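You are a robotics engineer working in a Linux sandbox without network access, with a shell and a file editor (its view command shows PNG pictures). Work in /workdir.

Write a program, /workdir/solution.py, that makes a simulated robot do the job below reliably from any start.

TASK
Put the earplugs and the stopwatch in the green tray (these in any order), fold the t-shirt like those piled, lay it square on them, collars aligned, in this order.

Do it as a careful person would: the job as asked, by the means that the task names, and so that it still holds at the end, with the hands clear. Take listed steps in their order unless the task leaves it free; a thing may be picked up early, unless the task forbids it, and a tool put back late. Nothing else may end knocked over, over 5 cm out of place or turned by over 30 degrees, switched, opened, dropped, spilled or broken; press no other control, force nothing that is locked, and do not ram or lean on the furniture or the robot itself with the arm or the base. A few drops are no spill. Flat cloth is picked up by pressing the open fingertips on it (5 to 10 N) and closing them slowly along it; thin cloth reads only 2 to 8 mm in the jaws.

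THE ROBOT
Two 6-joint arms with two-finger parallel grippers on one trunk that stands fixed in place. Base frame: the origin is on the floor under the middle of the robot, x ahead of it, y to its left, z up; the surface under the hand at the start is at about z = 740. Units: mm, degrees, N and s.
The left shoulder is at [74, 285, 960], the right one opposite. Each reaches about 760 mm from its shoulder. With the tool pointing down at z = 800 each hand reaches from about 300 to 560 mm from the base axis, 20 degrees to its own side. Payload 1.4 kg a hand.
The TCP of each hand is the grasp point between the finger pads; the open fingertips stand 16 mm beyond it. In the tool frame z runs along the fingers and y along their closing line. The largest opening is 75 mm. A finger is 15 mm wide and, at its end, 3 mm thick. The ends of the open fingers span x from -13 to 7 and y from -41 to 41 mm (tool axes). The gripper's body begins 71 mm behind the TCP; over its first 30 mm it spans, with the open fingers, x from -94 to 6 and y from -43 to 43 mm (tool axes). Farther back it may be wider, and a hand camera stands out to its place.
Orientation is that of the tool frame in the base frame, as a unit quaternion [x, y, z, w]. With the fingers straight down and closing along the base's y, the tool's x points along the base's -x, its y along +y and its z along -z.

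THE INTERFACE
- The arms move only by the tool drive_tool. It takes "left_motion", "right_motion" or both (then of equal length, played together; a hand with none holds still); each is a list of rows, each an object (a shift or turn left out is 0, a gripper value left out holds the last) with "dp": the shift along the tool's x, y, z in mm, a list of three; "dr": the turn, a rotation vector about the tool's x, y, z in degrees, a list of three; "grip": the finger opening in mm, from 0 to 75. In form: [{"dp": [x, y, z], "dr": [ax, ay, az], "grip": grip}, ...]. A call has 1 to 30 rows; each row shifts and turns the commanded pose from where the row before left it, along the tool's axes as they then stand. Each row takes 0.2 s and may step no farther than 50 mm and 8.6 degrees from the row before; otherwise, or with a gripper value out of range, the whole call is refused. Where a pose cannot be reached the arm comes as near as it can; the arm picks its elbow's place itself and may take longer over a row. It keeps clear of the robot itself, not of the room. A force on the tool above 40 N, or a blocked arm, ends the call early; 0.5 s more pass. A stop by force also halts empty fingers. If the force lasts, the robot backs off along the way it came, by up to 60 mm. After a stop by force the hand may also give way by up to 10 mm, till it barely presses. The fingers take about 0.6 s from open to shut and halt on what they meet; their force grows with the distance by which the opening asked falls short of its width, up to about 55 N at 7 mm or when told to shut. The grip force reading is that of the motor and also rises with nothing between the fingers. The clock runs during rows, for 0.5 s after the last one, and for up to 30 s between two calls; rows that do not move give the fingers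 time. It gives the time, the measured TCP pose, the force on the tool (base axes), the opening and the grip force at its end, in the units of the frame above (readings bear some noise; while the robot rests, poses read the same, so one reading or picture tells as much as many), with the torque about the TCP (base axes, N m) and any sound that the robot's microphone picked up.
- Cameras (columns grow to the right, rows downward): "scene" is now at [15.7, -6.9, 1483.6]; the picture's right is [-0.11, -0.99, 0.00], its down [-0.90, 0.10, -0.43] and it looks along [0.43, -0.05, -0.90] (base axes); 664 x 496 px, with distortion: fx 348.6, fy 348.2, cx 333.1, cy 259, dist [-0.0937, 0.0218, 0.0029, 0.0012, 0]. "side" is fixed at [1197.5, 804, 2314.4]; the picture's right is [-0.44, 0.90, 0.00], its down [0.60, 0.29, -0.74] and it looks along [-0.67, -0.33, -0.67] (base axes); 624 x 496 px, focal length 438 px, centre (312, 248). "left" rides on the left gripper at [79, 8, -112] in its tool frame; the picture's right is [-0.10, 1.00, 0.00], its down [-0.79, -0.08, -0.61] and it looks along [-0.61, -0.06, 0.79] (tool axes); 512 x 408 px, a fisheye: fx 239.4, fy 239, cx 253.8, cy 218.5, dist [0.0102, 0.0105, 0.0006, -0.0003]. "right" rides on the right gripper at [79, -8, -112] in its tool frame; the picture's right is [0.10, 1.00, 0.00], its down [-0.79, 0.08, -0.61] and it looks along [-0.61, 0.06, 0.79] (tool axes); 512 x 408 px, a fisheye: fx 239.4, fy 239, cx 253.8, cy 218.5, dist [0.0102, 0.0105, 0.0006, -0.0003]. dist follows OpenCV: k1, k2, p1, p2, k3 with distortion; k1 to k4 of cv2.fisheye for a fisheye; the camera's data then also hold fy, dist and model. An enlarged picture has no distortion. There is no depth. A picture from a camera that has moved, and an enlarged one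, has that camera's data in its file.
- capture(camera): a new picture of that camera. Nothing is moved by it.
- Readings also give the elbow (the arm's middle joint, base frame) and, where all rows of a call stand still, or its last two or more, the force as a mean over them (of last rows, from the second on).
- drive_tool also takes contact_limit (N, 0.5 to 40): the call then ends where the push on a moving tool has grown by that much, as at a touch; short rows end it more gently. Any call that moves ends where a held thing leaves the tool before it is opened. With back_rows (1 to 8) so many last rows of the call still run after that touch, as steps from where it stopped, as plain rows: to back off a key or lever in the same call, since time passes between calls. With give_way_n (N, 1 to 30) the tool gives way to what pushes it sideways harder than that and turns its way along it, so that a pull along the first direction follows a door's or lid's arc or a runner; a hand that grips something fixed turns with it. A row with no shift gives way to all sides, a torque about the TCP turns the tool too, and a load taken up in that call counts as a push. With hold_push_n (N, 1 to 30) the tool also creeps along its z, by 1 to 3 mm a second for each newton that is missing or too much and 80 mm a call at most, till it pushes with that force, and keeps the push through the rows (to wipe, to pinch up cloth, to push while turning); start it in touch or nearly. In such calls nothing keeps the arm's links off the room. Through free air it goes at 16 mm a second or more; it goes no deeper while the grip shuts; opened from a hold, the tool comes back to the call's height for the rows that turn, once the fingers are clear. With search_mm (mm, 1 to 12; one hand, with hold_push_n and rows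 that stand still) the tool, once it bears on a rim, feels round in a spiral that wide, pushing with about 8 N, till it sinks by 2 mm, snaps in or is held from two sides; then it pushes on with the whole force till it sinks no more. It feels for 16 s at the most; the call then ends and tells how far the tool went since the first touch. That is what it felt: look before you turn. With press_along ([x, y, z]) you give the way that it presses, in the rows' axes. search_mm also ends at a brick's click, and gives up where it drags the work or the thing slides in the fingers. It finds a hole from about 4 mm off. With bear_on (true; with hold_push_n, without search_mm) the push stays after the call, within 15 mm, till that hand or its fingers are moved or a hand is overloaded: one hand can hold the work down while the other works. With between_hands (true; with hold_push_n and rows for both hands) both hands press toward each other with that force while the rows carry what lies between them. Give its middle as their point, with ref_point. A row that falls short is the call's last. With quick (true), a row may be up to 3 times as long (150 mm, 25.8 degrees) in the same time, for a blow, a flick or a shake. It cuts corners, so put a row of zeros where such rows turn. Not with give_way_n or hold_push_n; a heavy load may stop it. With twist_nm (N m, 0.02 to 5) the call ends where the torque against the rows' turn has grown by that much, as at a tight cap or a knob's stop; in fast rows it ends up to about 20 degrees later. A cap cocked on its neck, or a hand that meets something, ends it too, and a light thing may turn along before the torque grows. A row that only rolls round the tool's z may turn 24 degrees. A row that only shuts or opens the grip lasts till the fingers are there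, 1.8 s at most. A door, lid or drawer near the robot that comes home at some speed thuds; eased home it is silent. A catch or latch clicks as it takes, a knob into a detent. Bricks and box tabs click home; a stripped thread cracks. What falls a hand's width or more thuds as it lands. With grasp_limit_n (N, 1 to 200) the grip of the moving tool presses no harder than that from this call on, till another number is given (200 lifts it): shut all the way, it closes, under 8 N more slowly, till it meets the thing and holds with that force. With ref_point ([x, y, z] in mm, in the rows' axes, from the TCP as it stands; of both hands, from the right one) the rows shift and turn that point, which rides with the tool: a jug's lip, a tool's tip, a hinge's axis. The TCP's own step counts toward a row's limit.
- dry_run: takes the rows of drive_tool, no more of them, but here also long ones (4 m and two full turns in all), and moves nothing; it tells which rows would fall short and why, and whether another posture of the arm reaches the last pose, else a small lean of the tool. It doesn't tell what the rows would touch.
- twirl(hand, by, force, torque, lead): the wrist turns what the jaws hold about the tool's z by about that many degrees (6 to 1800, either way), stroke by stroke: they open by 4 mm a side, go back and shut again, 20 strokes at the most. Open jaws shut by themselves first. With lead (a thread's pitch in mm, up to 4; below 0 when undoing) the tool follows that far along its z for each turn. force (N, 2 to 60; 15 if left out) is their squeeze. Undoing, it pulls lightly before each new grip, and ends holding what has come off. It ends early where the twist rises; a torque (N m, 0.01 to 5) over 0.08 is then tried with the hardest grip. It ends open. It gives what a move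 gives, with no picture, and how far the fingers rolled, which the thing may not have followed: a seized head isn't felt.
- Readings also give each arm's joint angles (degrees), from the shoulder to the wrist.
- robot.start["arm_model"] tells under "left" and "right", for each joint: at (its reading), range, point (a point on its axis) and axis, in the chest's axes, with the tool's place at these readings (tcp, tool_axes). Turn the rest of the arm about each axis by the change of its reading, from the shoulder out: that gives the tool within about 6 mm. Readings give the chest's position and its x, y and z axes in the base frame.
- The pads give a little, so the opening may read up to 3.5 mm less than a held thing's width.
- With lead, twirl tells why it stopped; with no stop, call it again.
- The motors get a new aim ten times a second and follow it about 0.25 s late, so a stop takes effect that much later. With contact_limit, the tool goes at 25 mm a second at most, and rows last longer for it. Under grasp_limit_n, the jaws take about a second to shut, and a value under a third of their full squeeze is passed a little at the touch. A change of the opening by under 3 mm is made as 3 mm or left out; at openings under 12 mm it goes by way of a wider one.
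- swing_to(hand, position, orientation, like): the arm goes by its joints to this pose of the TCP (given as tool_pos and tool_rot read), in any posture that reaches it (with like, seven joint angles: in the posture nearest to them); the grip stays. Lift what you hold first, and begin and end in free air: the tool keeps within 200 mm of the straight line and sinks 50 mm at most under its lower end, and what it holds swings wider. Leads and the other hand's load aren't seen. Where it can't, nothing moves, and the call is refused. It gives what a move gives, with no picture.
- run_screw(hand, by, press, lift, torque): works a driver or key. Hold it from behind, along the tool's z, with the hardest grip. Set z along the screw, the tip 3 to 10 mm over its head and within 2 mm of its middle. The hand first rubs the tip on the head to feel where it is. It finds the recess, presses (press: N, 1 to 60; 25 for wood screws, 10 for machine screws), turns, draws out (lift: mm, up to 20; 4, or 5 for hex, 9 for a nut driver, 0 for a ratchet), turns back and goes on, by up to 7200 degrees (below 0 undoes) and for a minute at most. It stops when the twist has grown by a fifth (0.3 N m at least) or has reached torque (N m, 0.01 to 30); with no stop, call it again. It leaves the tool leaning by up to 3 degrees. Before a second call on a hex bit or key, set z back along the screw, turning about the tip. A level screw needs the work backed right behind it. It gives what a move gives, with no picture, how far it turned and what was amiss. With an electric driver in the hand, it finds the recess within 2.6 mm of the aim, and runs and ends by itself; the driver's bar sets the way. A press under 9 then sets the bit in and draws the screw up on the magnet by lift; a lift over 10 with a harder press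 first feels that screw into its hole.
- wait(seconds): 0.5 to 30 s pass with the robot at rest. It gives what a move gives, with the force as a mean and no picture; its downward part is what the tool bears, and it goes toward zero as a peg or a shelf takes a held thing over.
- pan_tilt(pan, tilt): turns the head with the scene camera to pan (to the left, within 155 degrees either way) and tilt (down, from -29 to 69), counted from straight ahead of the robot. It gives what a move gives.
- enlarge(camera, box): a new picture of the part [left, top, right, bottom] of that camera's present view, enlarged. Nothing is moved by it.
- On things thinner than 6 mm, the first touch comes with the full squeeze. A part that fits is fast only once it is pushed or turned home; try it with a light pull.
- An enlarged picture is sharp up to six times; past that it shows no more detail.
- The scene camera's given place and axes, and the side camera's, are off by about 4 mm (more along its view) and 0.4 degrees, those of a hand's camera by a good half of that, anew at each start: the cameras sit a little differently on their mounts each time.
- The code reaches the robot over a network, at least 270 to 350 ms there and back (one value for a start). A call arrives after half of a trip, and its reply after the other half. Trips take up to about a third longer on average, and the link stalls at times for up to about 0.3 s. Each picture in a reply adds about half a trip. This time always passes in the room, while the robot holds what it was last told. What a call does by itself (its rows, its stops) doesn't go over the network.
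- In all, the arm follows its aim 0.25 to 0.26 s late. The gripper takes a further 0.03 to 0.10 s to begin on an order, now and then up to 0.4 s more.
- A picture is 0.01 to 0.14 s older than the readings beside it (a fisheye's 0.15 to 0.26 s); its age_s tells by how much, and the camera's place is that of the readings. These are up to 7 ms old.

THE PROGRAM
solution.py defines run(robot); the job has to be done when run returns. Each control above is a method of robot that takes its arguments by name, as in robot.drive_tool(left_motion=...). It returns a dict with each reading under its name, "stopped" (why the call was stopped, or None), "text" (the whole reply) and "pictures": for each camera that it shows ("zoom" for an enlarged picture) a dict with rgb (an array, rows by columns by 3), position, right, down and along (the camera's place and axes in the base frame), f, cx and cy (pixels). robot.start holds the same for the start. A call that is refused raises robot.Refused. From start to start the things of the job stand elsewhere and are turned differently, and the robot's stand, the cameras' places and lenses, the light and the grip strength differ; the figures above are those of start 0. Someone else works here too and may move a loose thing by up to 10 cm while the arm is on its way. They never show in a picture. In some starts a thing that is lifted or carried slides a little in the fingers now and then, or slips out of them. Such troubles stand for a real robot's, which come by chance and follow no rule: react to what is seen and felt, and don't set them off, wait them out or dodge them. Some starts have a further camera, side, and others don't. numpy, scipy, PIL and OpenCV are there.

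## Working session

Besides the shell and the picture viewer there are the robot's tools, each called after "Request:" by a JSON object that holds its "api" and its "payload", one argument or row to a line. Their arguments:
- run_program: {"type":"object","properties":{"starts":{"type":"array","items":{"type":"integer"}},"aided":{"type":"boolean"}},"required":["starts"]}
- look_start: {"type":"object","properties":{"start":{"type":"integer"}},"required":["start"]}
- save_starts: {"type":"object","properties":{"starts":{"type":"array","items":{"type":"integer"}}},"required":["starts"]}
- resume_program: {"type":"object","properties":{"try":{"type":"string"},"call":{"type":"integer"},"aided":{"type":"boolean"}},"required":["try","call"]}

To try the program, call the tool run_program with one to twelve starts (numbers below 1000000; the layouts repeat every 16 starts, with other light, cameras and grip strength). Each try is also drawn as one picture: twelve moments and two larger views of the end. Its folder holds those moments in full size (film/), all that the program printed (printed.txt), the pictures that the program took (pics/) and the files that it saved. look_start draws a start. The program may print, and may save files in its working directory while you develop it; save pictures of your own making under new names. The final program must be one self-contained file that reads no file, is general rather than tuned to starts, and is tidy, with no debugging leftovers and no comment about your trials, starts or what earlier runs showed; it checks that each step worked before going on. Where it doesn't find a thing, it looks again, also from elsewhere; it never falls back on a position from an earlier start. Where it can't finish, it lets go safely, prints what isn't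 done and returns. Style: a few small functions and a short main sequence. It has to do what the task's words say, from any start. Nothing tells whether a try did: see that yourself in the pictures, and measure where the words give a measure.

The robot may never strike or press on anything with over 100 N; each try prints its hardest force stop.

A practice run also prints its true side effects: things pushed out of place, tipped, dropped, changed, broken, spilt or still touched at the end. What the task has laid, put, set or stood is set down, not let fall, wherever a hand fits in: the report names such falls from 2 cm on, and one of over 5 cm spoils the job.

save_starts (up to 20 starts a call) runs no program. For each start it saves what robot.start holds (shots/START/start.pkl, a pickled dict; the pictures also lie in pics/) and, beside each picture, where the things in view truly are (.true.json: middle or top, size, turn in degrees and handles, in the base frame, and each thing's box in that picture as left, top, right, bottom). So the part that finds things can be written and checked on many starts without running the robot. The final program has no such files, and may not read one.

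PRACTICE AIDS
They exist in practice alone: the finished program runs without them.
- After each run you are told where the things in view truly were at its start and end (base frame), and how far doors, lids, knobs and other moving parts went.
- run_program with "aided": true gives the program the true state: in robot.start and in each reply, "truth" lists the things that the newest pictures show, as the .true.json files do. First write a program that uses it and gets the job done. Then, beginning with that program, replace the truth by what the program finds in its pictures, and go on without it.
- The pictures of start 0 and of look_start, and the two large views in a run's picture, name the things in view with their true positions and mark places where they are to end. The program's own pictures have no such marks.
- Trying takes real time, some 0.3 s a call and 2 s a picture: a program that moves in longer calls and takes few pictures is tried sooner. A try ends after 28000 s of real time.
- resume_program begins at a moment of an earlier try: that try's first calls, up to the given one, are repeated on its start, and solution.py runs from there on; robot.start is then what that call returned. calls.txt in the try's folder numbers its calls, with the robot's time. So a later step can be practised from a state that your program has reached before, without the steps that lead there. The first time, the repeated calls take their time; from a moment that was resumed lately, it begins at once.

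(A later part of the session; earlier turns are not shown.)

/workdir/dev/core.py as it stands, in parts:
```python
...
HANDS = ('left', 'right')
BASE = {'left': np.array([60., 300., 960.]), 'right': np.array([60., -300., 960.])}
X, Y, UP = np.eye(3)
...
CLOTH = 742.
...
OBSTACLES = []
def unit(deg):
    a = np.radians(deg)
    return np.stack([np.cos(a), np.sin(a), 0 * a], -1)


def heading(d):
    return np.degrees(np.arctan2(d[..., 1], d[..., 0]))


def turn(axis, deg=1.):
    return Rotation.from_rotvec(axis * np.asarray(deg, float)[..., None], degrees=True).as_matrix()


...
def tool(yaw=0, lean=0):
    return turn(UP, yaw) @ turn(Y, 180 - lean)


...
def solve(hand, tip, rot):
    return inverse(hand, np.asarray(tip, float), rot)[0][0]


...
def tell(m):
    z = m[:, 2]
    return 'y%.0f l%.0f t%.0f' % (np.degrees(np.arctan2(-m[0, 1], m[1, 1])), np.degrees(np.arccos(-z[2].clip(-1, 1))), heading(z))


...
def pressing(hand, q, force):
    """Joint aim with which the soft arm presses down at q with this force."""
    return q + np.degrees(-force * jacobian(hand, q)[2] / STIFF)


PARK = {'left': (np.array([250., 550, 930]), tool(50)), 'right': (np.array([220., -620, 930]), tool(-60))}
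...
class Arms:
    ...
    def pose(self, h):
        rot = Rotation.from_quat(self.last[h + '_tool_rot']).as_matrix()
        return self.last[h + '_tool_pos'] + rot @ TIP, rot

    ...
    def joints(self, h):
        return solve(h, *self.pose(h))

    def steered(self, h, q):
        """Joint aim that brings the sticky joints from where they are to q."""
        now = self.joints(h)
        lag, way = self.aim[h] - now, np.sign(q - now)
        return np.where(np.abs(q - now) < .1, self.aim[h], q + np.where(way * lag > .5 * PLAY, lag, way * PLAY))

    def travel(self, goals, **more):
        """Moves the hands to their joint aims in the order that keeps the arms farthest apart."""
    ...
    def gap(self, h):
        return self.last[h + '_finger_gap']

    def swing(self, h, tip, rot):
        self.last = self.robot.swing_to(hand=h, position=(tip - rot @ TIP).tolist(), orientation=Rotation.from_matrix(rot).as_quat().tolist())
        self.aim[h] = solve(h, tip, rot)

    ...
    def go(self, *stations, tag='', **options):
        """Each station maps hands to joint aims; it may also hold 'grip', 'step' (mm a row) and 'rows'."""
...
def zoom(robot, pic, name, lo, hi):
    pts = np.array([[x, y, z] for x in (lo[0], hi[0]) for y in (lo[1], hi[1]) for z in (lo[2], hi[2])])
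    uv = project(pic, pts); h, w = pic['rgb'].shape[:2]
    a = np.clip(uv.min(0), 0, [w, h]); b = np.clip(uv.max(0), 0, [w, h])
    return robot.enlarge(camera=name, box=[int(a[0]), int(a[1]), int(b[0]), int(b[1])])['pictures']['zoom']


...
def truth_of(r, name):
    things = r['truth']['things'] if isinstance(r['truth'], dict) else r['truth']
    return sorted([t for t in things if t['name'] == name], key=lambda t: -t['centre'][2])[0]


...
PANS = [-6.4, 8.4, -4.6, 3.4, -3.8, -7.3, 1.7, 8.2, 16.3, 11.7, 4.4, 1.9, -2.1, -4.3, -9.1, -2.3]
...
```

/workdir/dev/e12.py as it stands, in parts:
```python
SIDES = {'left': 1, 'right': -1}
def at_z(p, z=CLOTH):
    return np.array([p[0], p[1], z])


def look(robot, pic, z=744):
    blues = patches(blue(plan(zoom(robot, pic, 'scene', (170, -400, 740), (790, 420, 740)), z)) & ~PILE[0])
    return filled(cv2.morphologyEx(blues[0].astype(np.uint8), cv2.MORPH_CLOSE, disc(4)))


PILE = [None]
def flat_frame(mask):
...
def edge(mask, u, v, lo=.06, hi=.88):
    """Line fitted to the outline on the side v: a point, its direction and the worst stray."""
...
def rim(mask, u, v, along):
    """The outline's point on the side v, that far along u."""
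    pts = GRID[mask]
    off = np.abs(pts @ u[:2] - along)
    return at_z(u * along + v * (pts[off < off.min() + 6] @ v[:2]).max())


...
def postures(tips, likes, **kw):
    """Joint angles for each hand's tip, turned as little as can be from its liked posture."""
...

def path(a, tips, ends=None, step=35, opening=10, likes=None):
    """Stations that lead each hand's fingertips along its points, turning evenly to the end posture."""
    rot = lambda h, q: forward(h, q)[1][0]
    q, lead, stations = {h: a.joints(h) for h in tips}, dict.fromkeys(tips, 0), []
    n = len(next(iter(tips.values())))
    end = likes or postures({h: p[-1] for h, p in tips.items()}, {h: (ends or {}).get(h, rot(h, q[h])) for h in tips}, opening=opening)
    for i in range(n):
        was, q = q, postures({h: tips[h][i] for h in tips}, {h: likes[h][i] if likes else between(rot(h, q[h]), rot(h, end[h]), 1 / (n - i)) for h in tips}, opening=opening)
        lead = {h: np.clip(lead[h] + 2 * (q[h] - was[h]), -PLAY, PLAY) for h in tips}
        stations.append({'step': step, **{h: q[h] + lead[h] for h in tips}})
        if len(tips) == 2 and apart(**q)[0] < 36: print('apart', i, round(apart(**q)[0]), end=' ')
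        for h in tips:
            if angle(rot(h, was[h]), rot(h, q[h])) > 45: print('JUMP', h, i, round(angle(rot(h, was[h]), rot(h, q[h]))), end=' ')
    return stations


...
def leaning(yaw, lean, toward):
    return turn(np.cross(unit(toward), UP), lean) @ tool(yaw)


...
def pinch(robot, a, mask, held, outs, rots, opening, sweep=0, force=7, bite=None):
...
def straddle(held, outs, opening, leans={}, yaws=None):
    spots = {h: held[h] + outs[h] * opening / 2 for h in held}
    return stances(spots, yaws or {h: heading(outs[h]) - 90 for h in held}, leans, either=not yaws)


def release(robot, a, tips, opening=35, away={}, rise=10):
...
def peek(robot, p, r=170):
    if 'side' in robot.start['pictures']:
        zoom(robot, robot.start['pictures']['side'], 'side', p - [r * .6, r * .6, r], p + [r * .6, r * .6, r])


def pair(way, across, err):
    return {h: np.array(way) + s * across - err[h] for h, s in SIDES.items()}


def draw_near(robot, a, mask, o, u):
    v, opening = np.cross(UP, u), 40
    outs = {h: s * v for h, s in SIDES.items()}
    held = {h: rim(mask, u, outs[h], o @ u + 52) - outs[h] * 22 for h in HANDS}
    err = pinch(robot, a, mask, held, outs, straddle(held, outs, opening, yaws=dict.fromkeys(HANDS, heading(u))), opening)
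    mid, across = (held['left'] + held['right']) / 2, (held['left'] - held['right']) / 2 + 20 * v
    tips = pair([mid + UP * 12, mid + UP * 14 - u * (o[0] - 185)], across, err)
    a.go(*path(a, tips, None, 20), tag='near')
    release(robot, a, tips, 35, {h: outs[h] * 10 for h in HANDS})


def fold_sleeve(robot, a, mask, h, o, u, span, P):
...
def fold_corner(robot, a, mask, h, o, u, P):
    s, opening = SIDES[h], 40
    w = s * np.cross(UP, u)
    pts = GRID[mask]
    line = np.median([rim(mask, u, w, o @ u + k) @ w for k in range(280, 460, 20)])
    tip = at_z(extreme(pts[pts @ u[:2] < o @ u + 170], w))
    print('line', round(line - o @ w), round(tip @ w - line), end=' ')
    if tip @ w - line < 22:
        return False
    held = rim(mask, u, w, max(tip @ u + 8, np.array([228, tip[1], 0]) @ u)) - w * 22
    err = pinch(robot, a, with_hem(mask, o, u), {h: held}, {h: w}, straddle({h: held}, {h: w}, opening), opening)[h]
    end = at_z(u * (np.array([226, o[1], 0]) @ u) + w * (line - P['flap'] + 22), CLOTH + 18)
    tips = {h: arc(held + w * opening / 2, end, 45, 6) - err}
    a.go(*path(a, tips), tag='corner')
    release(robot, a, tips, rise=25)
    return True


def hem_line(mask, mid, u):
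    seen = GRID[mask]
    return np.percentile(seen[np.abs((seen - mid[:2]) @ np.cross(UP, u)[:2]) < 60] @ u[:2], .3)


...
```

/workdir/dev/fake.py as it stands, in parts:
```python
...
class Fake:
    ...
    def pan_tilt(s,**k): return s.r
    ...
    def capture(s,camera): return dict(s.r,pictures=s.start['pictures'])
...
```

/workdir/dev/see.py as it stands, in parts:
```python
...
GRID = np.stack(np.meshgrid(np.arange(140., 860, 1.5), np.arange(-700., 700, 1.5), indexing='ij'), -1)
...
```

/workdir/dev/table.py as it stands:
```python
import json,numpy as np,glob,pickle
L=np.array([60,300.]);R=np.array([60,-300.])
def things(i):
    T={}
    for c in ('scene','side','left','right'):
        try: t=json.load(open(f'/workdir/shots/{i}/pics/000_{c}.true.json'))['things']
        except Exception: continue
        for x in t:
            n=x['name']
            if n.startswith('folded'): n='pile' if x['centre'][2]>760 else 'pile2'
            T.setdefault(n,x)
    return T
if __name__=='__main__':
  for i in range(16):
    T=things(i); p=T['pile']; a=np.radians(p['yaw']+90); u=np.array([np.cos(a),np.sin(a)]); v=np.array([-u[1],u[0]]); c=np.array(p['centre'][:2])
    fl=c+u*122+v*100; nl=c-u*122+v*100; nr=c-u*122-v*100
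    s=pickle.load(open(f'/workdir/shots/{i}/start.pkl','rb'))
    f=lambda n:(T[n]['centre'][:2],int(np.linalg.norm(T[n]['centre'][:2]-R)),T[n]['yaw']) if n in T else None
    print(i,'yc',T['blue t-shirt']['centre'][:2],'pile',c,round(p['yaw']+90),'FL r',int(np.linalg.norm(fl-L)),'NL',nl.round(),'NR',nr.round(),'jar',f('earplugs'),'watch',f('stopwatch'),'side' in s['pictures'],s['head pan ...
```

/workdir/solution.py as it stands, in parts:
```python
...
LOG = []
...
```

View /workdir/view/a.png

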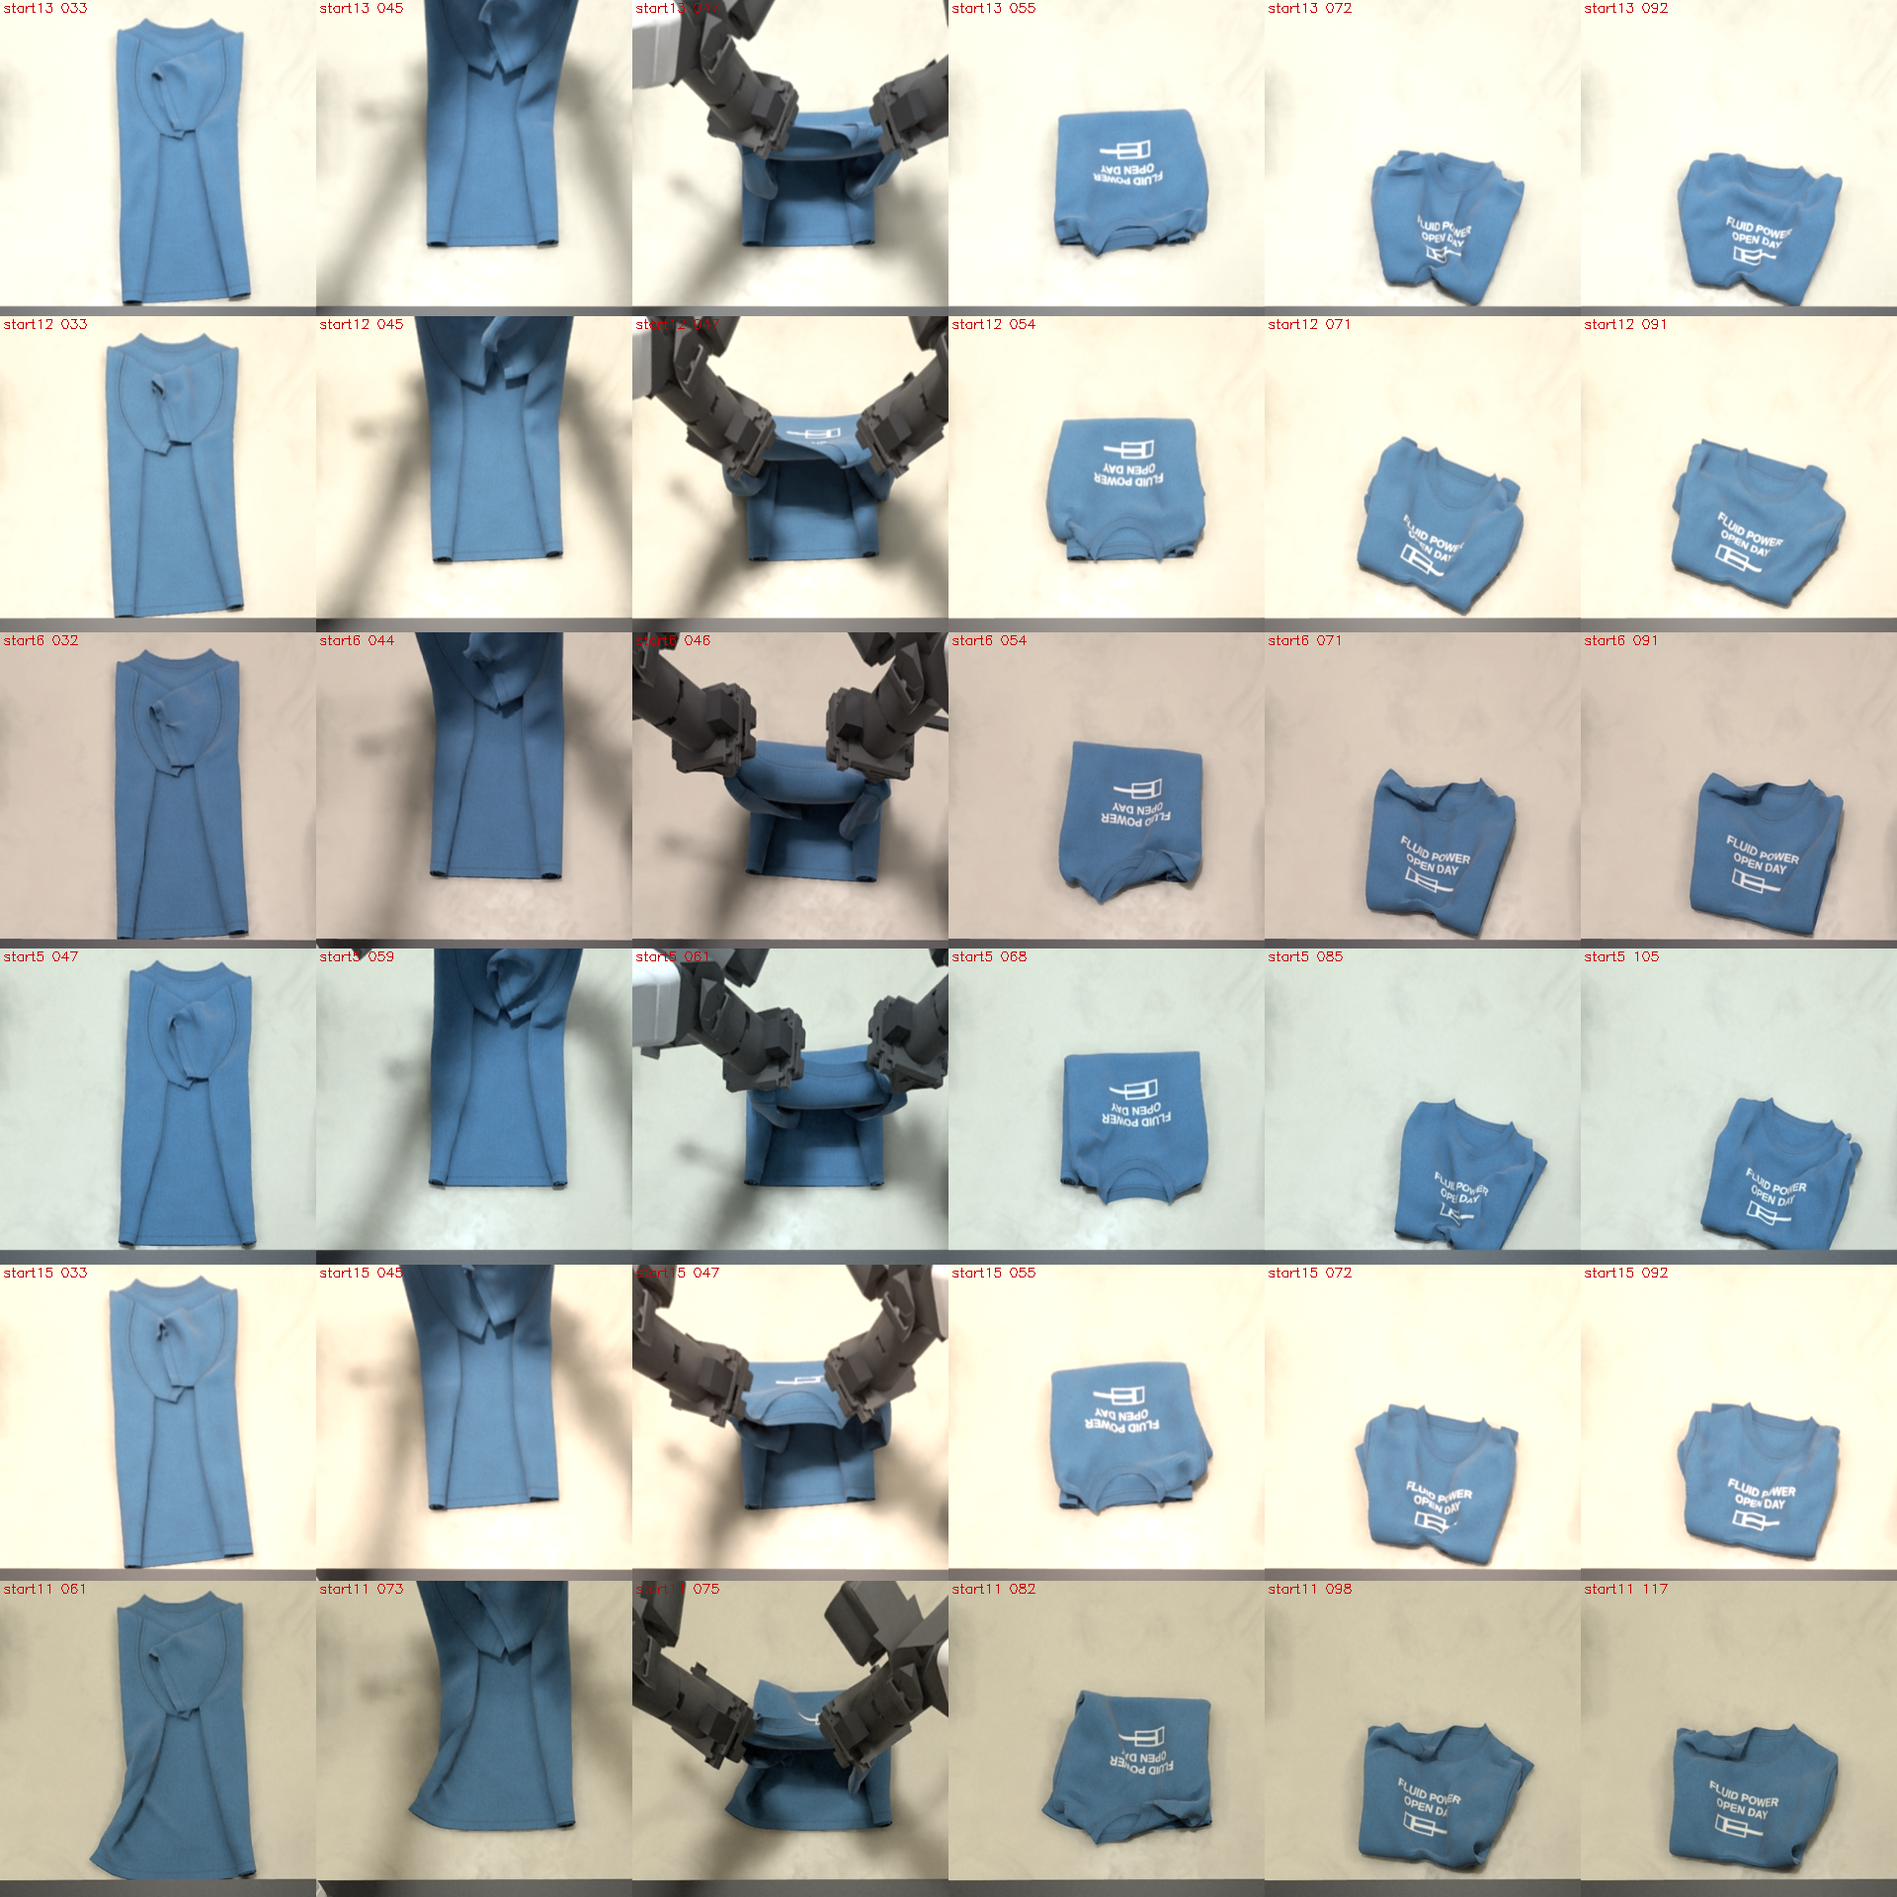

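```bash
cd /workdir; cat dev/fake6.py; python - <<'EOF'
import re
s=open('dev/e12.py').read()
head=s[:s.index('def draw_near')]
draw=s[s.index('def draw_near'):s.index('def hem_line')]
head=head.replace("def path(a, tips, ends=None, step=35, opening=10, likes=None):","def path(a, tips, ends=None, step=35, opening=10, likes=None, force=0):")
head=head.replace("stations.append({'step': step, **{h: q[h] + lead[h] for h in tips}})","stations.append({'step': step, **{h: pressing(h, q[h], force) + lead[h] for h in tips}})")
body='''
def end_line(mask, mid, e):
    seen = GRID[mask]
    return np.percentile(seen[np.abs((seen - mid[:2]) @ np.cross(UP, e)[:2]) < 62] @ e[:2], 99.8)


def strip_axis(mask):
    (pl, ul, sl), (pr, ur, sr) = edge(mask, X, Y, .1, .88), edge(mask, X, -Y, .1, .88)
    u = unit(heading(ul + ur))
    v = np.cross(UP, u)
    top = (GRID[mask] @ u[:2]).max()
    print('strip', round((pl - pr) @ v), round(heading(ul), 1), round(heading(ur), 1), 'top', round(top), end=' ')
    return at_z(u * top + v * ((pl + pr) @ v / 2)), u, v, (pl - pr) @ v


def slide(robot, a, spots, shift, by=0, force=7, stretch=12):
    """Presses the cloth with both hands' fingertips and slides it over the table."""
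    centre = (spots['left'] + spots['right']) / 2
    n = max(2, int(abs(by) / 15), int(np.linalg.norm(shift) / 40))
    tips = {h: [centre + shift * f + turn(UP, by * f) @ (p - centre) * (1 + stretch / 2 * f ** .5 / np.linalg.norm(p - centre)) for f in np.linspace(0, 1, n + 1)] for h, p in spots.items()}
    def easy(h, p):
        arm = heading(p - BASE[h])
        return leaning(arm, np.clip((np.linalg.norm((p - BASE[h])[:2]) - 400) / 6, 8, 50), arm)
    likes = {h: [easy(h, p) for p in tips[h]] for h in spots}
    first = {h: likes[h][0] for h in spots}
    at = lambda z: postures({h: spots[h] + UP * z for h in spots}, first, opening=10)
    a.travel(at(80), grip=10)
    a.go({**at(25), 'step': 30}, tag='hover')
    a.go({**{h: a.steered(h, q) for h, q in at(0).items()}, 'rows': 2}, {**{h: pressing(h, q, force) for h, q in at(0).items()}, 'rows': 3}, tag='press')
    p0 = {h: a.pose(h)[0] for h in spots}
    a.go(*path(a, {h: tips[h][1:] for h in spots}, step=18, likes={h: likes[h][1:] for h in spots}, force=force), tag='slide')
    p1 = {h: a.pose(h)[0] for h in spots}
    d0, d1 = p0['left'] - p0['right'], p1['left'] - p1['right']
    print('slid', round(heading(d1) - heading(d0)), round(np.linalg.norm(d1) - np.linalg.norm(d0)), *[round(p[h][2] - 742) for p in (p0, p1) for h in spots], end=' ')
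    now = {h: a.joints(h) for h in spots}
    a.go({**{h: pressing(h, q, 1) for h, q in now.items()}, 'rows': 2}, *path(a, {h: [p + UP * 25, p + UP * 90] for h, p in p1.items()}), tag='off')
    a.travel({h: solve(h, *PARK[h]) for h in spots})


def fold_collar(robot, a, mask, pic, P):
    top, u, v, width = strip_axis(mask)
    opening = 46
    outs = {h: unit(heading(u) + s * P['ang']) for h, s in SIDES.items()}
    held = {h: rim(mask, u, s * v, top @ u - P['down']) - s * v * 24 for h, s in SIDES.items()}
    yaws = {h: heading(outs[h]) - 90 * s for h, s in SIDES.items()}
    err = pinch(robot, a, mask, held, outs, straddle(held, outs, opening, yaws=yaws), opening, .8)
    mid, across = (held['left'] + held['right']) / 2, v * ((held['left'] - held['right']) @ v / 2 + P['taut'])
    def likes(share, lean, toward):
        return {h: leaning(yaws[h] - s * 2 * P['ang'] * P['yaw'] * share, lean, -s * toward) for h, s in SIDES.items()}
    a.go(*path(a, pair([mid + UP * z + u * x for x, z in ((5, 20), (25, 70), (45, 130))], across, err), likes(.3, 45, 25), 30), tag='rise')
    hem = -end_line(look(robot, pic), mid, -u)
    print('hem', round(hem), end=' ')
    reach = 487 / 2 - (P['down'] - 13) - 6
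    def way(hem, angles):
        hinge = mid + u * (max(hem, 205) + P['down'] - 13 + reach - P['lap'] - mid @ u)
        return pair([hinge + u * reach * np.cos(t) + UP * (22 + (reach * P['arch'] - 22) * np.sin(t)) for t in np.radians(angles)], across, err)
    a.go(*path(a, way(hem, [55, 68, 80]), likes(.9, 35, 50), 30), tag='over')
    look(robot, pic)
    a.go(*path(a, way(hem, [95, 110, 125]), likes(1, 25, 80), 30), tag='over')
    hem = -end_line(look(robot, pic), mid, -u)
    print(round(hem), end=' ')
    tips = way(hem, [140, 155, 168, 180])
    a.go(*path(a, tips, likes(1, 22, 110), 25), tag='collar')
    release(robot, a, tips, 40, {h: s * v * 6 - u * 14 for h, s in SIDES.items()})


def end_grip(robot, a, mask, u, e, end, ang, bite, opening, sweep, deep=None):
    """Pinches the two corners at the end e of a shape that lies along u."""
    v = np.cross(UP, u)
    outs = {h: e * np.cos(np.radians(ang)) + s * v * np.sin(np.radians(ang)) for h, s in SIDES.items()}
    held = {}
    for h, s in SIDES.items():
        side = rim(mask, e, s * v, end - 40) @ v - s * (22 + .2 * ang)
        held[h] = rim(mask, v, e, side) - e * bite * np.cos(np.radians(ang))
    yaws = {h: heading(-outs[h]) - 90 * s for h, s in SIDES.items()}
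    err = pinch(robot, a, mask, held, outs, straddle(held, outs, opening, dict.fromkeys(HANDS, 15), yaws), opening, sweep, 7, deep)
    return held, err


def fold_hem(robot, a, mask, pic, P):
    top, u, v, width = strip_axis(mask)
    held, err = end_grip(robot, a, mask, u, -u, end_line(mask, top, -u), P['hang'], 27, 42, .5)
    mid, across = (held['left'] + held['right']) / 2, (held['left'] - held['right']) / 2 + v * P['taut']
    def likes(share, lean, toward):
        return {h: leaning(heading(u) - s * (90 + P['hang'] * (1 - 2 * share)), lean, -s * toward) for h, s in SIDES.items()}
    a.go(*path(a, pair([mid + UP * z + u * x for x, z in ((0, 20), (5, 75), (10, 130), (15, 185))], across, err), likes(.4, 20, 90), 30), tag='rise')
    neck = end_line(look(robot, pic), mid, u)
    print('neck', round(neck), round(neck - top @ u), end=' ')
    reach = 235 - 25
    hinge = u * (neck - 18 - 25 - reach) + v * (top @ v) + UP * CLOTH
    tips = pair([hinge - u * reach * np.cos(t) + UP * (20 + (reach * .9 - 20) * np.sin(t)) for t in np.radians([75, 90, 105, 120, 135, 150, 165, 180])], v * (across @ v), err)
    a.go(*path(a, tips, likes(1, 25, 60), 30), tag='hem')
    release(robot, a, tips, 40, {h: u * 22 for h in HANDS}, 4)


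def packet(mask, like):
    """Middle, direction, length and width of the folded shirt, whose collar points roughly along like."""
    pts = GRID[mask]
    u = min((unit(heading(like) + k) for k in range(-44, 45)), key=lambda u: np.prod(np.diff(np.percentile(pts @ np.array([u, np.cross(UP, u)])[:, :2].T, [1, 99], axis=0), axis=0)))
    axes = np.array([u, np.cross(UP, u)])
    lo, hi = np.percentile(pts @ axes[:, :2].T, [.2, 99.8], axis=0)
    print('packet', *((lo + hi) / 2 @ axes)[:2].round().astype(int), round(heading(u)), *(hi - lo).round().astype(int), round(len(pts) * 2.25 / np.prod(hi - lo), 2), end=' ')
    return at_z((lo + hi) / 2 @ axes), u, *(hi - lo)


def turn_round(robot, a, pic, start, goal, P):
    now = start
    for stroke in range(4):
        mask = look(robot, pic, 753)
        c, u, length, width = packet(mask, unit(now))
        now += (heading(u) - now + 180) % 360 - 180
        left = start + 180 - now
        if abs(left) < 20:
            return mask, c, u, length
        by = left / np.ceil(abs(left) / 110) * 1.08
        line = unit(90 - by / 2)
        r = min((length / 2 - P['inset']) / max(abs(line @ u), .01), (width / 2 - P['inset']) / max(abs(line @ np.cross(UP, u)), .01))
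        slide(robot, a, {h: c + s * r * line for h, s in SIDES.items()}, (goal - c) * min(1, abs(by / left)), by, P['press'])
        now += by / 1.08
        print()
    raise RuntimeError('not turned')


def heights(robot):
    t = truth_of(robot.capture(camera='scene'), 'blue t-shirt')
    print('z', *[int(p[2] - 742) for p in t['own_corners'][:2] + [t['neck']]], end=' ')


def lay_on_pile(robot, a, mask, c, u, length, goal, to, P):
    flip, last = u[0] < 0, np.cross(UP, to)
    if flip:
        v = np.cross(UP, -u)
        held, err = end_grip(robot, a, mask, -u, u, c @ u + length / 2 - 10, P['tang'], 42, 54, 1, 42)
    else:
        v, opening = np.cross(UP, u), P['bite'] + 10
        outs = {h: s * v for h, s in SIDES.items()}
        held = {h: rim(mask, u, outs[h], c @ u + length / 2 - 55) - outs[h] * P['bite'] for h in HANDS}
        err = pinch(robot, a, mask, held, outs, straddle(held, outs, opening, yaws=dict.fromkeys(HANDS, heading(u))), opening, 1, 7, P['bite'])
    mid, half = (held['left'] + held['right']) / 2, (held['left'] - held['right']) @ v / 2 + 3
    hang = (mid - c) @ u + length / 2
    end = goal + to * (hang - length / 2) + last * ((mid - c) @ v)
    def tips(way):
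        out = {h: np.array([p + s * w * half for p, w in way]) - err[h] for h, s in SIDES.items()}
        for i, p in enumerate(out['left']):
            back = np.array([-.3, .9, 0]) * max(0, np.linalg.norm(p - BASE['left']) - 776) / .9
            out['left'][i] += back; out['right'][i] += back
        return out
    def likes(pitch, left, right, share):
        spin = {h: -s * (90 + P['tang'] * (1 - 2 * share)) if flip else 0 for h, s in SIDES.items()}
        return {h: turn(UP, heading(to)) @ turn(X, roll) @ tool(0, pitch) @ turn(UP, -spin[h]) for h, roll in (('left', -left), ('right', right))}
    up = [(mid - u * hang * x + UP * (hang * z + 20), v) for x, z in ((0, 0), (.12, .3), (.3, .58), (.5, .85), (.6, 1.2))]
    start = end - to * (hang - 5) + UP * (hang + 25)
    start += to * max(0, 192 + half * abs(last[0]) - start[0])
    over = [(up[-1][0] + (start - up[-1][0]) * [f ** 3, f, f] + UP * 30 * (f < 1), unit(heading(v) + (heading(last) - heading(v)) * min(1, 1.5 * f))) for f in (.2, .4, .6, .8, .97, 1)]
    down = [(end - to * hang * x + UP * (hang * z + 20), last) for x, z in ((.88, .88), (.74, .76), (.55, .6), (.36, .41), (.17, .2), (0, 0))]
    a.go(*path(a, tips(up), None, 40), tag='lift')
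    heights(robot)
    a.go(*path(a, tips(over), likes(10, 35, 5, .5), 35), {'rows': 2}, tag='carry')
    print('over', *[' '.join(map(str, (tell(a.pose(h)[1]), a.gap(h), '|'))) for h in HANDS], end=' ')
    peek(robot, start - UP * 120)
    a.go(*path(a, tips(down), likes(0 if flip else 25, 45, 20, 1), 30), tag='lay')
    release(robot, a, tips(down), 50, {h: to * 28 if flip else s * last * 14 for h, s in SIDES.items()}, 4)


def work(robot):
    a = Arms(robot)
    k = PANS.index(robot.start['head pan, tilt'][0])
    pile = truth_of(robot.start, 'folded blue t-shirt')
    pu = unit(pile['yaw'] + 90)
    d = GRID - pile['centre'][:2]
    PILE[0] = (np.abs(d @ pu[:2]) < 150) & (d @ np.cross(UP, pu)[:2] < 112)
    OBSTACLES.append((np.array(pile['centre'][:2]), np.array([130, 120]), 785))
    i = [0, 4, 9, 2, 7, 3, 13, 12, 6, 5, 15, 11].index(k)
    hem = i >= 6
    P = {'fold': 105, 'du': 12, 'high': .52, 'flap': 80, 'down': 36, 'ang': 55, 'yaw': .7, 'taut': 4, 'lap': 4, 'arch': (.35, .5, .65)[i % 3],
         'hang': (0, 35)[i % 2], 'tang': (0, 30)[i // 2 % 2], 'inset': (40, 55)[i // 3 % 2], 'press': (4, 7)[i % 2], 'bite': 46}
    print(*[f'{k}={P[k]}' for k in (('hang', 'tang') if hem else ('arch',)) + ('inset', 'press')])
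    for h in HANDS:
        a.swing(h, *PARK[h])
    robot.pan_tilt(pan=0, tilt=62)
    pic = robot.capture(camera='scene')['pictures']['scene']
    mask = look(robot, pic)
    o, u, v, span = flat_frame(mask)
    for h in HANDS:
        fold_sleeve(robot, a, mask, h, o, u, span, P)
        mask = look(robot, pic)
    if hem and o[0] < 240:
        top, u, v, width = strip_axis(mask)
        shift = u * (262 - o[0])
        slide(robot, a, {h: top - u * 130 + s * v * 62 for h, s in SIDES.items()}, shift, 0, P['press'], 0)
        o, mask = o + shift * .8, look(robot, pic)
    for h in HANDS:
        if fold_corner(robot, a, mask, h, o, u, P):
            mask = look(robot, pic)
    (fold_hem if hem else fold_collar)(robot, a, mask, pic, P)
    mask, c, u, length = turn_round(robot, a, pic, 0 if hem else -180, at_z([400 if hem else 360, pile['centre'][1] + 360]), P)
    lay_on_pile(robot, a, mask, c, u, length, at_z(pile['centre'], 783), pu, P)
    c = np.array(pile['centre'])
    zoom(robot, pic, 'scene', c - [170, 170, 30], c + [170, 170, 30])


def run(robot):
    try:
        work(robot)
    except Exception:
        import traceback
        print('Error', traceback.format_exc()[-300:])
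'''
draw=draw.replace("max(tip @ u + 8, np.array([228, tip[1], 0]) @ u)","max(tip @ u + 14, np.array([228, tip[1], 0]) @ u)").replace("end = at_z(u * (np.array([226, o[1], 0]) @ u)","end = at_z(u * max(o @ u + 30, np.array([226, o[1], 0]) @ u)")
open('dev/e13.py','w').write(head+draw+body)
EOF
cat dev/core.py dev/see.py dev/e13.py > solution.py; cat dev/fake.py
```

```text
"""fake run with synthetic masks"""
import sys,importlib.util,numpy as np,cv2
sys.path.insert(0,'/workdir/dev')
from fake import Fake
from table import things
sp=importlib.util.spec_from_file_location('sol','/workdir/solution.py');m=importlib.util.module_from_spec(sp);sp.loader.exec_module(m)
def draw(P):
    im=np.zeros(m.GRID.shape[:2],np.uint8)
    cv2.fillPoly(im,[((np.array(P)-m.GRID[0,0])/1.5)[:,::-1].round().astype(np.int32)],1); return im>0
def poly(i,pts):
    c=np.array(things(i)['blue t-shirt']['own_corners']); o=(c[0]+c[1])[:2]/2; v=(c[1]-c[0])[:2]; v/=np.linalg.norm(v); u=np.array([v[1],-v[0]])
    return draw([o+u*a+v*b for a,b in pts])
half=[(0,182),(300,178),(297,228),(386,275),(465,150),(500,55)]; cut=[(0,105),(487,105),(500,55)]
mir=lambda h:[(a,-b) for a,b in h[::-1]]
for i in map(int,sys.argv[1:]):
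    print('==',i); f=Fake(i); m.OBSTACLES.clear(); m.LOG.clear(); n=[0]
    x0=things(i)['blue t-shirt']['centre'][0]-259.5; yc=things(i)['blue t-shirt']['centre'][1]
    import inspect
    def look(*a):
        n[0]+=1; k=n[0]-(x0>205); sh=lambda P:[(a+185-x0,b) for a,b in P]
        if k==0: return poly(i,half+[(484,0)]+mir(half))
        if k==1: return poly(i,sh(half+[(484,0)]+mir(half)))
        if k==2: return poly(i,sh(cut+[(484,0)]+mir(half)))
        if k==3: return poly(i,sh(cut+[(484,0)]+[(500,-55),(487,-105),(150,-105),(50,-160),(0,-100)]))
        if k==4: return poly(i,sh(cut+[(484,0)]+mir(cut)))
        if k==5: return poly(i,sh([(a+90,b) for a,b in cut+[(484,0)]+mir(cut)]))
        if k==6: return poly(i,sh([(a+90,b) for a,b in cut+[(484,0)]+mir(cut)]))
        if k==7: return poly(i,sh([(80,105),(330,105),(330,-105),(80,-105)]))
        c=np.array([350,yc+70]); u=m.unit(-5)[:2]; v=m.unit(85)[:2]
        return draw([c+u*a+v*b for a,b in ((125,105),(125,-105),(-125,-105),(-125,105))])
    m.edge_ahead=lambda *a:0; m.heights=lambda *a:0
    m.look=look; m.hand_error=lambda *a:(np.zeros(6),0,1)
    m.run(f); print('T',round(f.r['time_s']))
"""Kinematic stand-in for the robot, to catch crashes before a real try."""
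import sys,pickle,json,numpy as np,importlib.util
from scipy.spatial.transform import Rotation as Rot
class Fake:
    class Refused(Exception): pass
    def __init__(s,i):
        s.start=pickle.load(open(f'/workdir/shots/{i}/start.pkl','rb'))
        s.start['truth']=sum([json.load(open(f'/workdir/shots/{i}/pics/000_{c}.true.json'))['things'] for c in s.start['pictures']],[])
        s.r=dict(s.start); s.r['text']=''
    def drive_tool(s,**k):
        s.r=dict(s.r)
        for h in ('left','right'):
            rows=k.get(h+'_motion')
            if not rows: continue
            assert len(rows)<=30
            p=np.array(s.r[h+'_tool_pos']);R=Rot.from_quat(s.r[h+'_tool_rot'])
            for r in rows:
                dp=r.get('dp',[0,0,0]);dr=r.get('dr',[0,0,0])
                assert np.linalg.norm(dp)<=50 and (np.linalg.norm(dr)<=8.6 or (abs(dr[0])+abs(dr[1])<1e-6 and abs(dr[2])<=24)),r
                p=p+R.apply(dp);R=R*Rot.from_rotvec(dr,degrees=True)
                if 'grip' in r: assert 0<=r['grip']<=75; s.r[h+'_finger_gap']=max(r['grip'],4)
            s.r[h+'_tool_pos']=p.tolist();s.r[h+'_tool_rot']=R.as_quat().tolist(); n=len(rows)
        s.r['time_s']+=.85+.2*n
        return s.r
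    def swing_to(s,hand,position,orientation,like=None):
        s.r=dict(s.r); s.r[hand+'_tool_pos']=position; s.r[hand+'_tool_rot']=orientation; return s.r
    def pan_tilt(s,**k): return s.r
    def wait(s,**k): return s.r
    def dry_run(s,**k): return s.r
    def capture(s,camera): return dict(s.r,pictures=s.start['pictures'])
    def enlarge(s,camera,box): return dict(s.r,pictures={'zoom':s.start['pictures'][camera]})
if __name__=='__main__':
    sp=importlib.util.spec_from_file_location('sol','/workdir/solution.py');m=importlib.util.module_from_spec(sp);sp.loader.exec_module(m)
    for i in sys.argv[1:]:
        print('==',i); f=Fake(int(i)); m.run(f); print('T',f.r['time_s'])
```

```bash
cd /workdir; cat > dev/fake7.py <<'EOF'
"""fake run with a synthetic outline that follows the steps"""
import sys,importlib.util,numpy as np,cv2
sys.path.insert(0,'/workdir/dev')
from fake import Fake
from table import things
sp=importlib.util.spec_from_file_location('sol','/workdir/solution.py');m=importlib.util.module_from_spec(sp);sp.loader.exec_module(m)
def draw(P):
    im=np.zeros(m.GRID.shape[:2],np.uint8)
    cv2.fillPoly(im,[((np.array(P)-m.GRID[0,0])/1.5)[:,::-1].round().astype(np.int32)],1); return im>0
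half=[(0,182),(300,178),(297,228),(386,275),(465,150),(500,55)]; cut=[(0,103),(487,103),(500,55)]
mir=lambda h:[(a,-b) for a,b in h[::-1]]
S={}
def outline(): return np.array([S['o']+m.unit(S['t'])[:2]*a+m.unit(S['t']+90)[:2]*b for a,b in S['pts']])
def after(name,fn):
    if not hasattr(m,name): return
    old=getattr(m,name)
    def new(*a,**k):
        r=old(*a,**k); fn(*a,**k); return r
    setattr(m,name,new)
def sleeve(*a,**k): S['n']+=1; S['pts']=cut+[(484,0)]+mir(half if S['n']==1 else cut)
def slid(robot,a,spots,shift,by=0,*r,**k):
    c=(spots['left']+spots['right'])[:2]/2; by/=1.08; S['o']=c+shift[:2]+m.turn(m.UP,by)[:2,:2]@(S['o']-c); S['t']+=by
def setp(p): 
    def f(*a,**k): S['pts']=p
    return f
after('fold_sleeve',sleeve); after('slide',slid)
def near(*a,**k): S['o']=S['o']-[S['o'][0]-185,0]
after('draw_near',near)
after('fold_collar',setp([(30,105),(275,105),(275,-105),(30,-105)])); after('fold_hem',setp([(140,105),(385,105),(385,-105),(140,-105)]))
oldel=m.end_line
m.end_line=lambda mask,mid,e: oldel(mask,mid,e)-(115 if sys._getframe(1).f_code.co_name=='fold_hem' and e[0]>0 else 70 if sys._getframe(1).f_code.co_name=='fold_collar' else 0)
for i in map(int,sys.argv[1:]):
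    print('==',i); f=Fake(i); m.OBSTACLES.clear(); m.LOG.clear()
    c=np.array(things(i)['blue t-shirt']['own_corners']); S.update(o=(c[0]+c[1])[:2]/2,t=2.,n=0,pts=half+[(484,0)]+mir(half))
    m.edge_ahead=lambda *a:0; m.heights=lambda *a:0
    m.look=lambda *a:draw(outline()); m.hand_error=lambda *a:(np.zeros(6),0,1)
    m.run(f); print('T',round(f.r['time_s']))
EOF
cd /tmp; (python /workdir/dev/fake7.py 0 9 7 13 12 6 > /tmp/f1.txt &  python /workdir/dev/fake7.py 4 2 3 5 15 11 > /tmp/f2.txt; wait); cat /tmp/f1.txt /tmp/f2.txt
```

```text
== 0
arch=0.35 inset=40 press=4
l e 0 0 0 at -26 6 -40 | gap 4 end l y-17 l37 t-30 -4 -6 -10 4 | 
r e 0 0 0 at -23 1 -38 | gap 4 
line 103 0 line 103 0 strip 207 2.0 2.1 top 682 l e 0 0 0 at -39 18 -67 | r e 0 0 0 at -39 -10 -61 | gap 4 4 hem 252 252 
packet 337 -74 -179 246 211 1.0 slid 92 7 -13 -4 -7 -13 
packet 349 -84 -90 247 213 0.99 slid 91 5 -14 -4 -10 -14 
packet 360 -93 2 246 212 1.0 s+0 s+0 l e 0 0 0 at -18 15 -38 | r e 0 0 0 at -12 -5 -30 | gap 4 4 over y-91 l83 t-111 4 | y1 l10 t12 4 | end l y-9 l69 t-55 0 2 -12 4 | 
T 142
== 9
arch=0.65 inset=40 press=4
l e 0 0 0 at -24 -2 -39 | gap 4 
r e 0 0 0 at -24 -5 -40 | gap 4 
line 103 0 line 103 0 strip 207 2.0 2.1 top 688 l e 0 0 0 at -38 9 -58 | r e 0 0 0 at -40 -19 -70 | gap 4 4 hem 257 257 
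packet 337 76 -179 246 211 1.0 slid 93 14 -8 -8 -2 -20 
packet 349 88 -90 247 213 0.99 slid 92 20 -9 -9 -1 -21 
packet 360 99 2 247 212 1.0 s+0 s+0 l e 0 0 0 at -12 5 -29 | r e 0 0 0 at -19 -16 -39 | gap 4 4 over y6 l38 t-66 4 | y7 l12 t23 4 | 
T 143
== 7
arch=0.5 inset=55 press=4
l e 0 0 0 at -25 3 -39 | gap 4 end l y-19 l31 t-25 -3 -6 -10 4 | 
r e 0 0 0 at -23 -1 -38 | gap 4 end r y21 l27 t21 -3 6 -10 4 | 
line 103 0 line 104 -1 strip 206 2.0 2.0 top 684 l e 0 0 0 at -40 15 -64 | r e 0 0 0 at -40 -13 -63 | gap 4 4 hem 253 253 
packet 336 -24 -180 249 216 0.97 slid 91 13 -11 -5 -11 -15 
packet 349 -21 -89 246 211 1.0 slid 89 16 -13 -6 -11 -15 
packet 360 -18 2 246 211 1.0 s+0 s+0 l e 0 0 0 at -11 9 -34 | r e 0 0 0 at -11 -8 -33 | gap 4 4 over y14 l57 t-111 4 | y10 l13 t23 4 | 
T 140
== 13
hang=0 tang=30 inset=40 press=4
l e 0 0 0 at -26 6 -40 | gap 4 end l y-17 l37 t-30 -4 -6 -10 4 | 
r e 0 0 0 at -23 1 -38 | gap 4 
strip 207 2.0 2.1 top 682 slid 1 12 -28 -17 -43 -32 line 104 -1 line 103 -1 strip 206 2.1 2.1 top 760 l e 0 0 0 at -10 15 -23 | r e 0 0 0 at -20 -15 -18 | gap 4 4 neck 641 -119 end r y90 l25 t62 -3 -4 -15 4 | 
packet 526 -67 0 249 216 0.97 slid 91 14 -29 -10 -6 -21 
packet 458 -80 90 249 216 0.97 slid 89 4 -22 -8 -5 -16 
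packet 401 -93 -179 246 211 1.0 s+0 s+0 l e 0 0 0 at -14 19 -28 | r e 0 0 0 at -11 -9 -18 | gap 4 4 over y-93 l65 t-92 4 | y66 l10 t-104 4 | end l y-39 l74 t-56 6 5 -12 4 | 
SHORT left [ 448. -368.  795.] 4.4
T 161
== 12
hang=35 tang=30 inset=40 press=7
l e 0 0 0 at -25 3 -39 | gap 4 end l y-19 l31 t-25 -3 -6 -10 4 | 
r e 0 0 0 at -23 -1 -38 | gap 4 end r y21 l27 t21 -3 6 -10 4 | 
strip 206 2.0 2.0 top 684 slid 0 12 -43 -33 -62 -54 SHORT left [590.  76. 705.] 3.3
line 104 -1 line 103 -1 strip 206 2.0 1.9 top 763 l e 0 0 0 at -8 10 -19 | r e 0 0 0 at 4 -7 -17 | gap 4 4 neck 644 -119 end l y-52 l30 t-59 4 6 -10 4 | 
packet 526 -18 0 249 216 0.97 slid 84 9 -44 -19 -12 -34 
packet 457 -37 91 246 211 1.0 slid 84 3 -31 -15 -11 -25 
packet 400 -53 -178 247 212 1.0 s+0 s+0 l e 0 0 0 at -14 17 -24 | r e 0 0 0 at -12 -12 -19 | gap 4 4 over y-89 l54 t-83 4 | y70 l11 t-74 4 | 
T 160
== 6
hang=0 tang=0 inset=40 press=4
l e 0 0 0 at -24 -2 -39 | gap 4 
r e 0 0 0 at -24 -5 -40 | gap 4 
strip 207 2.0 2.1 top 688 slid 1 5 -17 -25 -31 -40 line 104 -1 line 103 -1 strip 206 2.1 2.1 top 766 l e 0 0 0 at -18 13 -16 | r e 0 0 0 at -9 -17 -22 | gap 4 4 neck 647 -119 end l y-86 l24 t-60 -3 7 -15 4 | 
packet 526 83 0 249 216 0.97 slid 90 5 -21 -15 -3 -28 
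packet 458 89 90 249 216 0.97 slid 91 7 -14 -12 -2 -23 
packet 400 94 180 249 216 0.97 s+0 s+0 l e 0 0 0 at -18 10 -17 | r e 0 0 0 at -20 -28 -31 | gap 4 4 over y-81 l39 t-72 4 | y87 l25 t-6 4 | 
T 161
== 4
arch=0.5 inset=40 press=7
l e 0 0 0 at -25 3 -39 | gap 4 end l y-19 l31 t-25 -3 -6 -10 4 | 
r e 0 0 0 at -23 -1 -38 | gap 4 end r y21 l27 t21 -3 6 -10 4 | 
line 103 0 line 104 -1 strip 206 2.0 2.0 top 684 l e 0 0 0 at -40 15 -64 | r e 0 0 0 at -40 -13 -63 | gap 4 4 hem 253 253 
packet 336 -24 -180 249 216 0.97 slid 89 8 -19 -8 -7 -23 
packet 349 -20 -87 247 213 1.0 slid 84 10 -19 -10 -15 -23 
packet 360 -17 -2 247 212 1.0 s+0 s+0 l e 0 0 0 at -11 9 -35 | r e 0 0 0 at -11 -8 -32 | gap 4 4 over y-8 l52 t-105 4 | y5 l14 t18 4 | end l y6 l51 t-50 9 -1 -3 4 | 
T 139
== 2
arch=0.35 inset=55 press=7
l e 0 0 0 at -26 6 -40 | gap 4 end l y-17 l37 t-30 -4 -6 -10 4 | 
r e 0 0 0 at -23 1 -38 | gap 4 
line 103 0 line 103 0 strip 207 2.0 2.1 top 682 l e 0 0 0 at -39 18 -67 | r e 0 0 0 at -39 -10 -61 | gap 4 4 hem 252 252 
packet 337 -74 -179 246 211 1.0 slid 87 10 -23 -8 -21 -20 
packet 349 -69 -90 246 213 0.99 slid 88 7 -26 -9 -14 -20 
packet 360 -66 2 246 212 1.0 s+0 s+0 l e 0 0 0 at -14 12 -36 | r e 0 0 0 at -12 -6 -30 | gap 4 4 over y-22 l60 t-102 4 | y-7 l12 t14 4 | 
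T 142
== 3
arch=0.65 inset=55 press=7
l e 0 0 0 at -24 -2 -39 | gap 4 
r e 0 0 0 at -24 -5 -40 | gap 4 
line 103 0 line 103 0 strip 207 2.0 2.1 top 688 l e 0 0 0 at -38 9 -58 | r e 0 0 0 at -40 -19 -70 | gap 4 4 hem 257 257 
packet 337 76 -179 246 211 1.0 slid 89 12 -16 -15 -4 -30 
packet 349 97 -88 246 211 1.0 slid 86 14 -21 -18 -6 -33 
packet 360 112 -2 246 211 1.0 s+0 s+0 l e 0 0 0 at -12 4 -29 | r e 0 0 0 at -18 -17 -40 | gap 4 4 over y-2 l38 t-74 4 | y-2 l14 t11 4 | 
T 144
== 5
hang=35 tang=0 inset=55 press=7
l e 0 0 0 at -31 2 -44 | gap 4 
r e 0 0 0 at -34 0 -48 | gap 4 
strip 206 2.0 1.9 top 734 slid 2 7 -50 -42 -62 -54 line 104 -1 line 103 0 strip 207 2.0 2.1 top 761 l e 0 0 0 at -8 11 -19 | r e 0 0 0 at -4 -11 -18 | gap 4 4 neck 642 -119 end l y-51 l29 t-58 2 6 -12 4 | 
packet 524 -19 0 249 216 0.97 slid 83 7 -40 -21 -13 -33 
packet 456 -18 90 249 216 0.97 slid 87 9 -32 -17 -10 -27 
packet 401 -18 180 249 216 0.97 s+0 s+0 l e 0 0 0 at -16 17 -23 | r e 0 0 0 at -21 -19 -22 | gap 4 4 over y-88 l49 t-78 4 | y76 l10 t-29 4 | 
T 159
== 15
hang=0 tang=30 inset=55 press=4
l e 0 0 0 at -24 -2 -39 | gap 4 
r e 0 0 0 at -24 -5 -40 | gap 4 
strip 207 2.0 2.1 top 688 slid 1 5 -17 -25 -31 -40 line 104 -1 line 103 -1 strip 206 2.1 2.1 top 766 l e 0 0 0 at -17 12 -16 | r e 0 0 0 at -10 -18 -23 | gap 4 4 neck 647 -119 end l y-86 l24 t-60 -3 7 -15 4 | 
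packet 526 83 0 249 216 0.97 slid 90 5 -19 -17 -4 -27 
packet 458 79 90 250 216 0.97 slid 91 10 -14 -13 -4 -22 
packet 400 76 180 249 216 0.97 s+0 s+0 l e 0 0 0 at -15 10 -17 | r e 0 0 0 at -14 -21 -27 | gap 4 4 over y-101 l39 t-92 4 | y67 l26 t-0 4 | 
T 163
== 11
hang=35 tang=30 inset=55 press=7
l e 0 0 0 at -31 -3 -44 | gap 4 end l y-17 l30 t-19 -2 -7 -10 4 | 
r e 0 0 0 at -30 -4 -47 | gap 4 
strip 207 2.0 2.1 top 737 slid 0 4 -38 -53 -48 -64 SHORT right [599.  -3. 703.] 10.9
line 104 -1 line 104 -1 strip 207 2.1 2.0 top 765 l e 0 0 0 at -14 10 -16 | r e 0 0 0 at -1 -12 -22 | gap 4 4 neck 646 -119 end l y-52 l26 t-61 0 6 -13 4 | 
packet 524 82 0 249 216 0.97 slid 82 8 -33 -29 -11 -40 
packet 457 62 91 246 211 1.0 slid 87 11 -27 -22 -12 -31 
packet 400 45 -178 247 212 1.0 s+0 s+0 l e 0 0 0 at -15 12 -18 | r e 0 0 0 at -13 -19 -25 | gap 4 4 over y-92 l43 t-85 4 | y80 l18 t-6 4 | 
T 164
```

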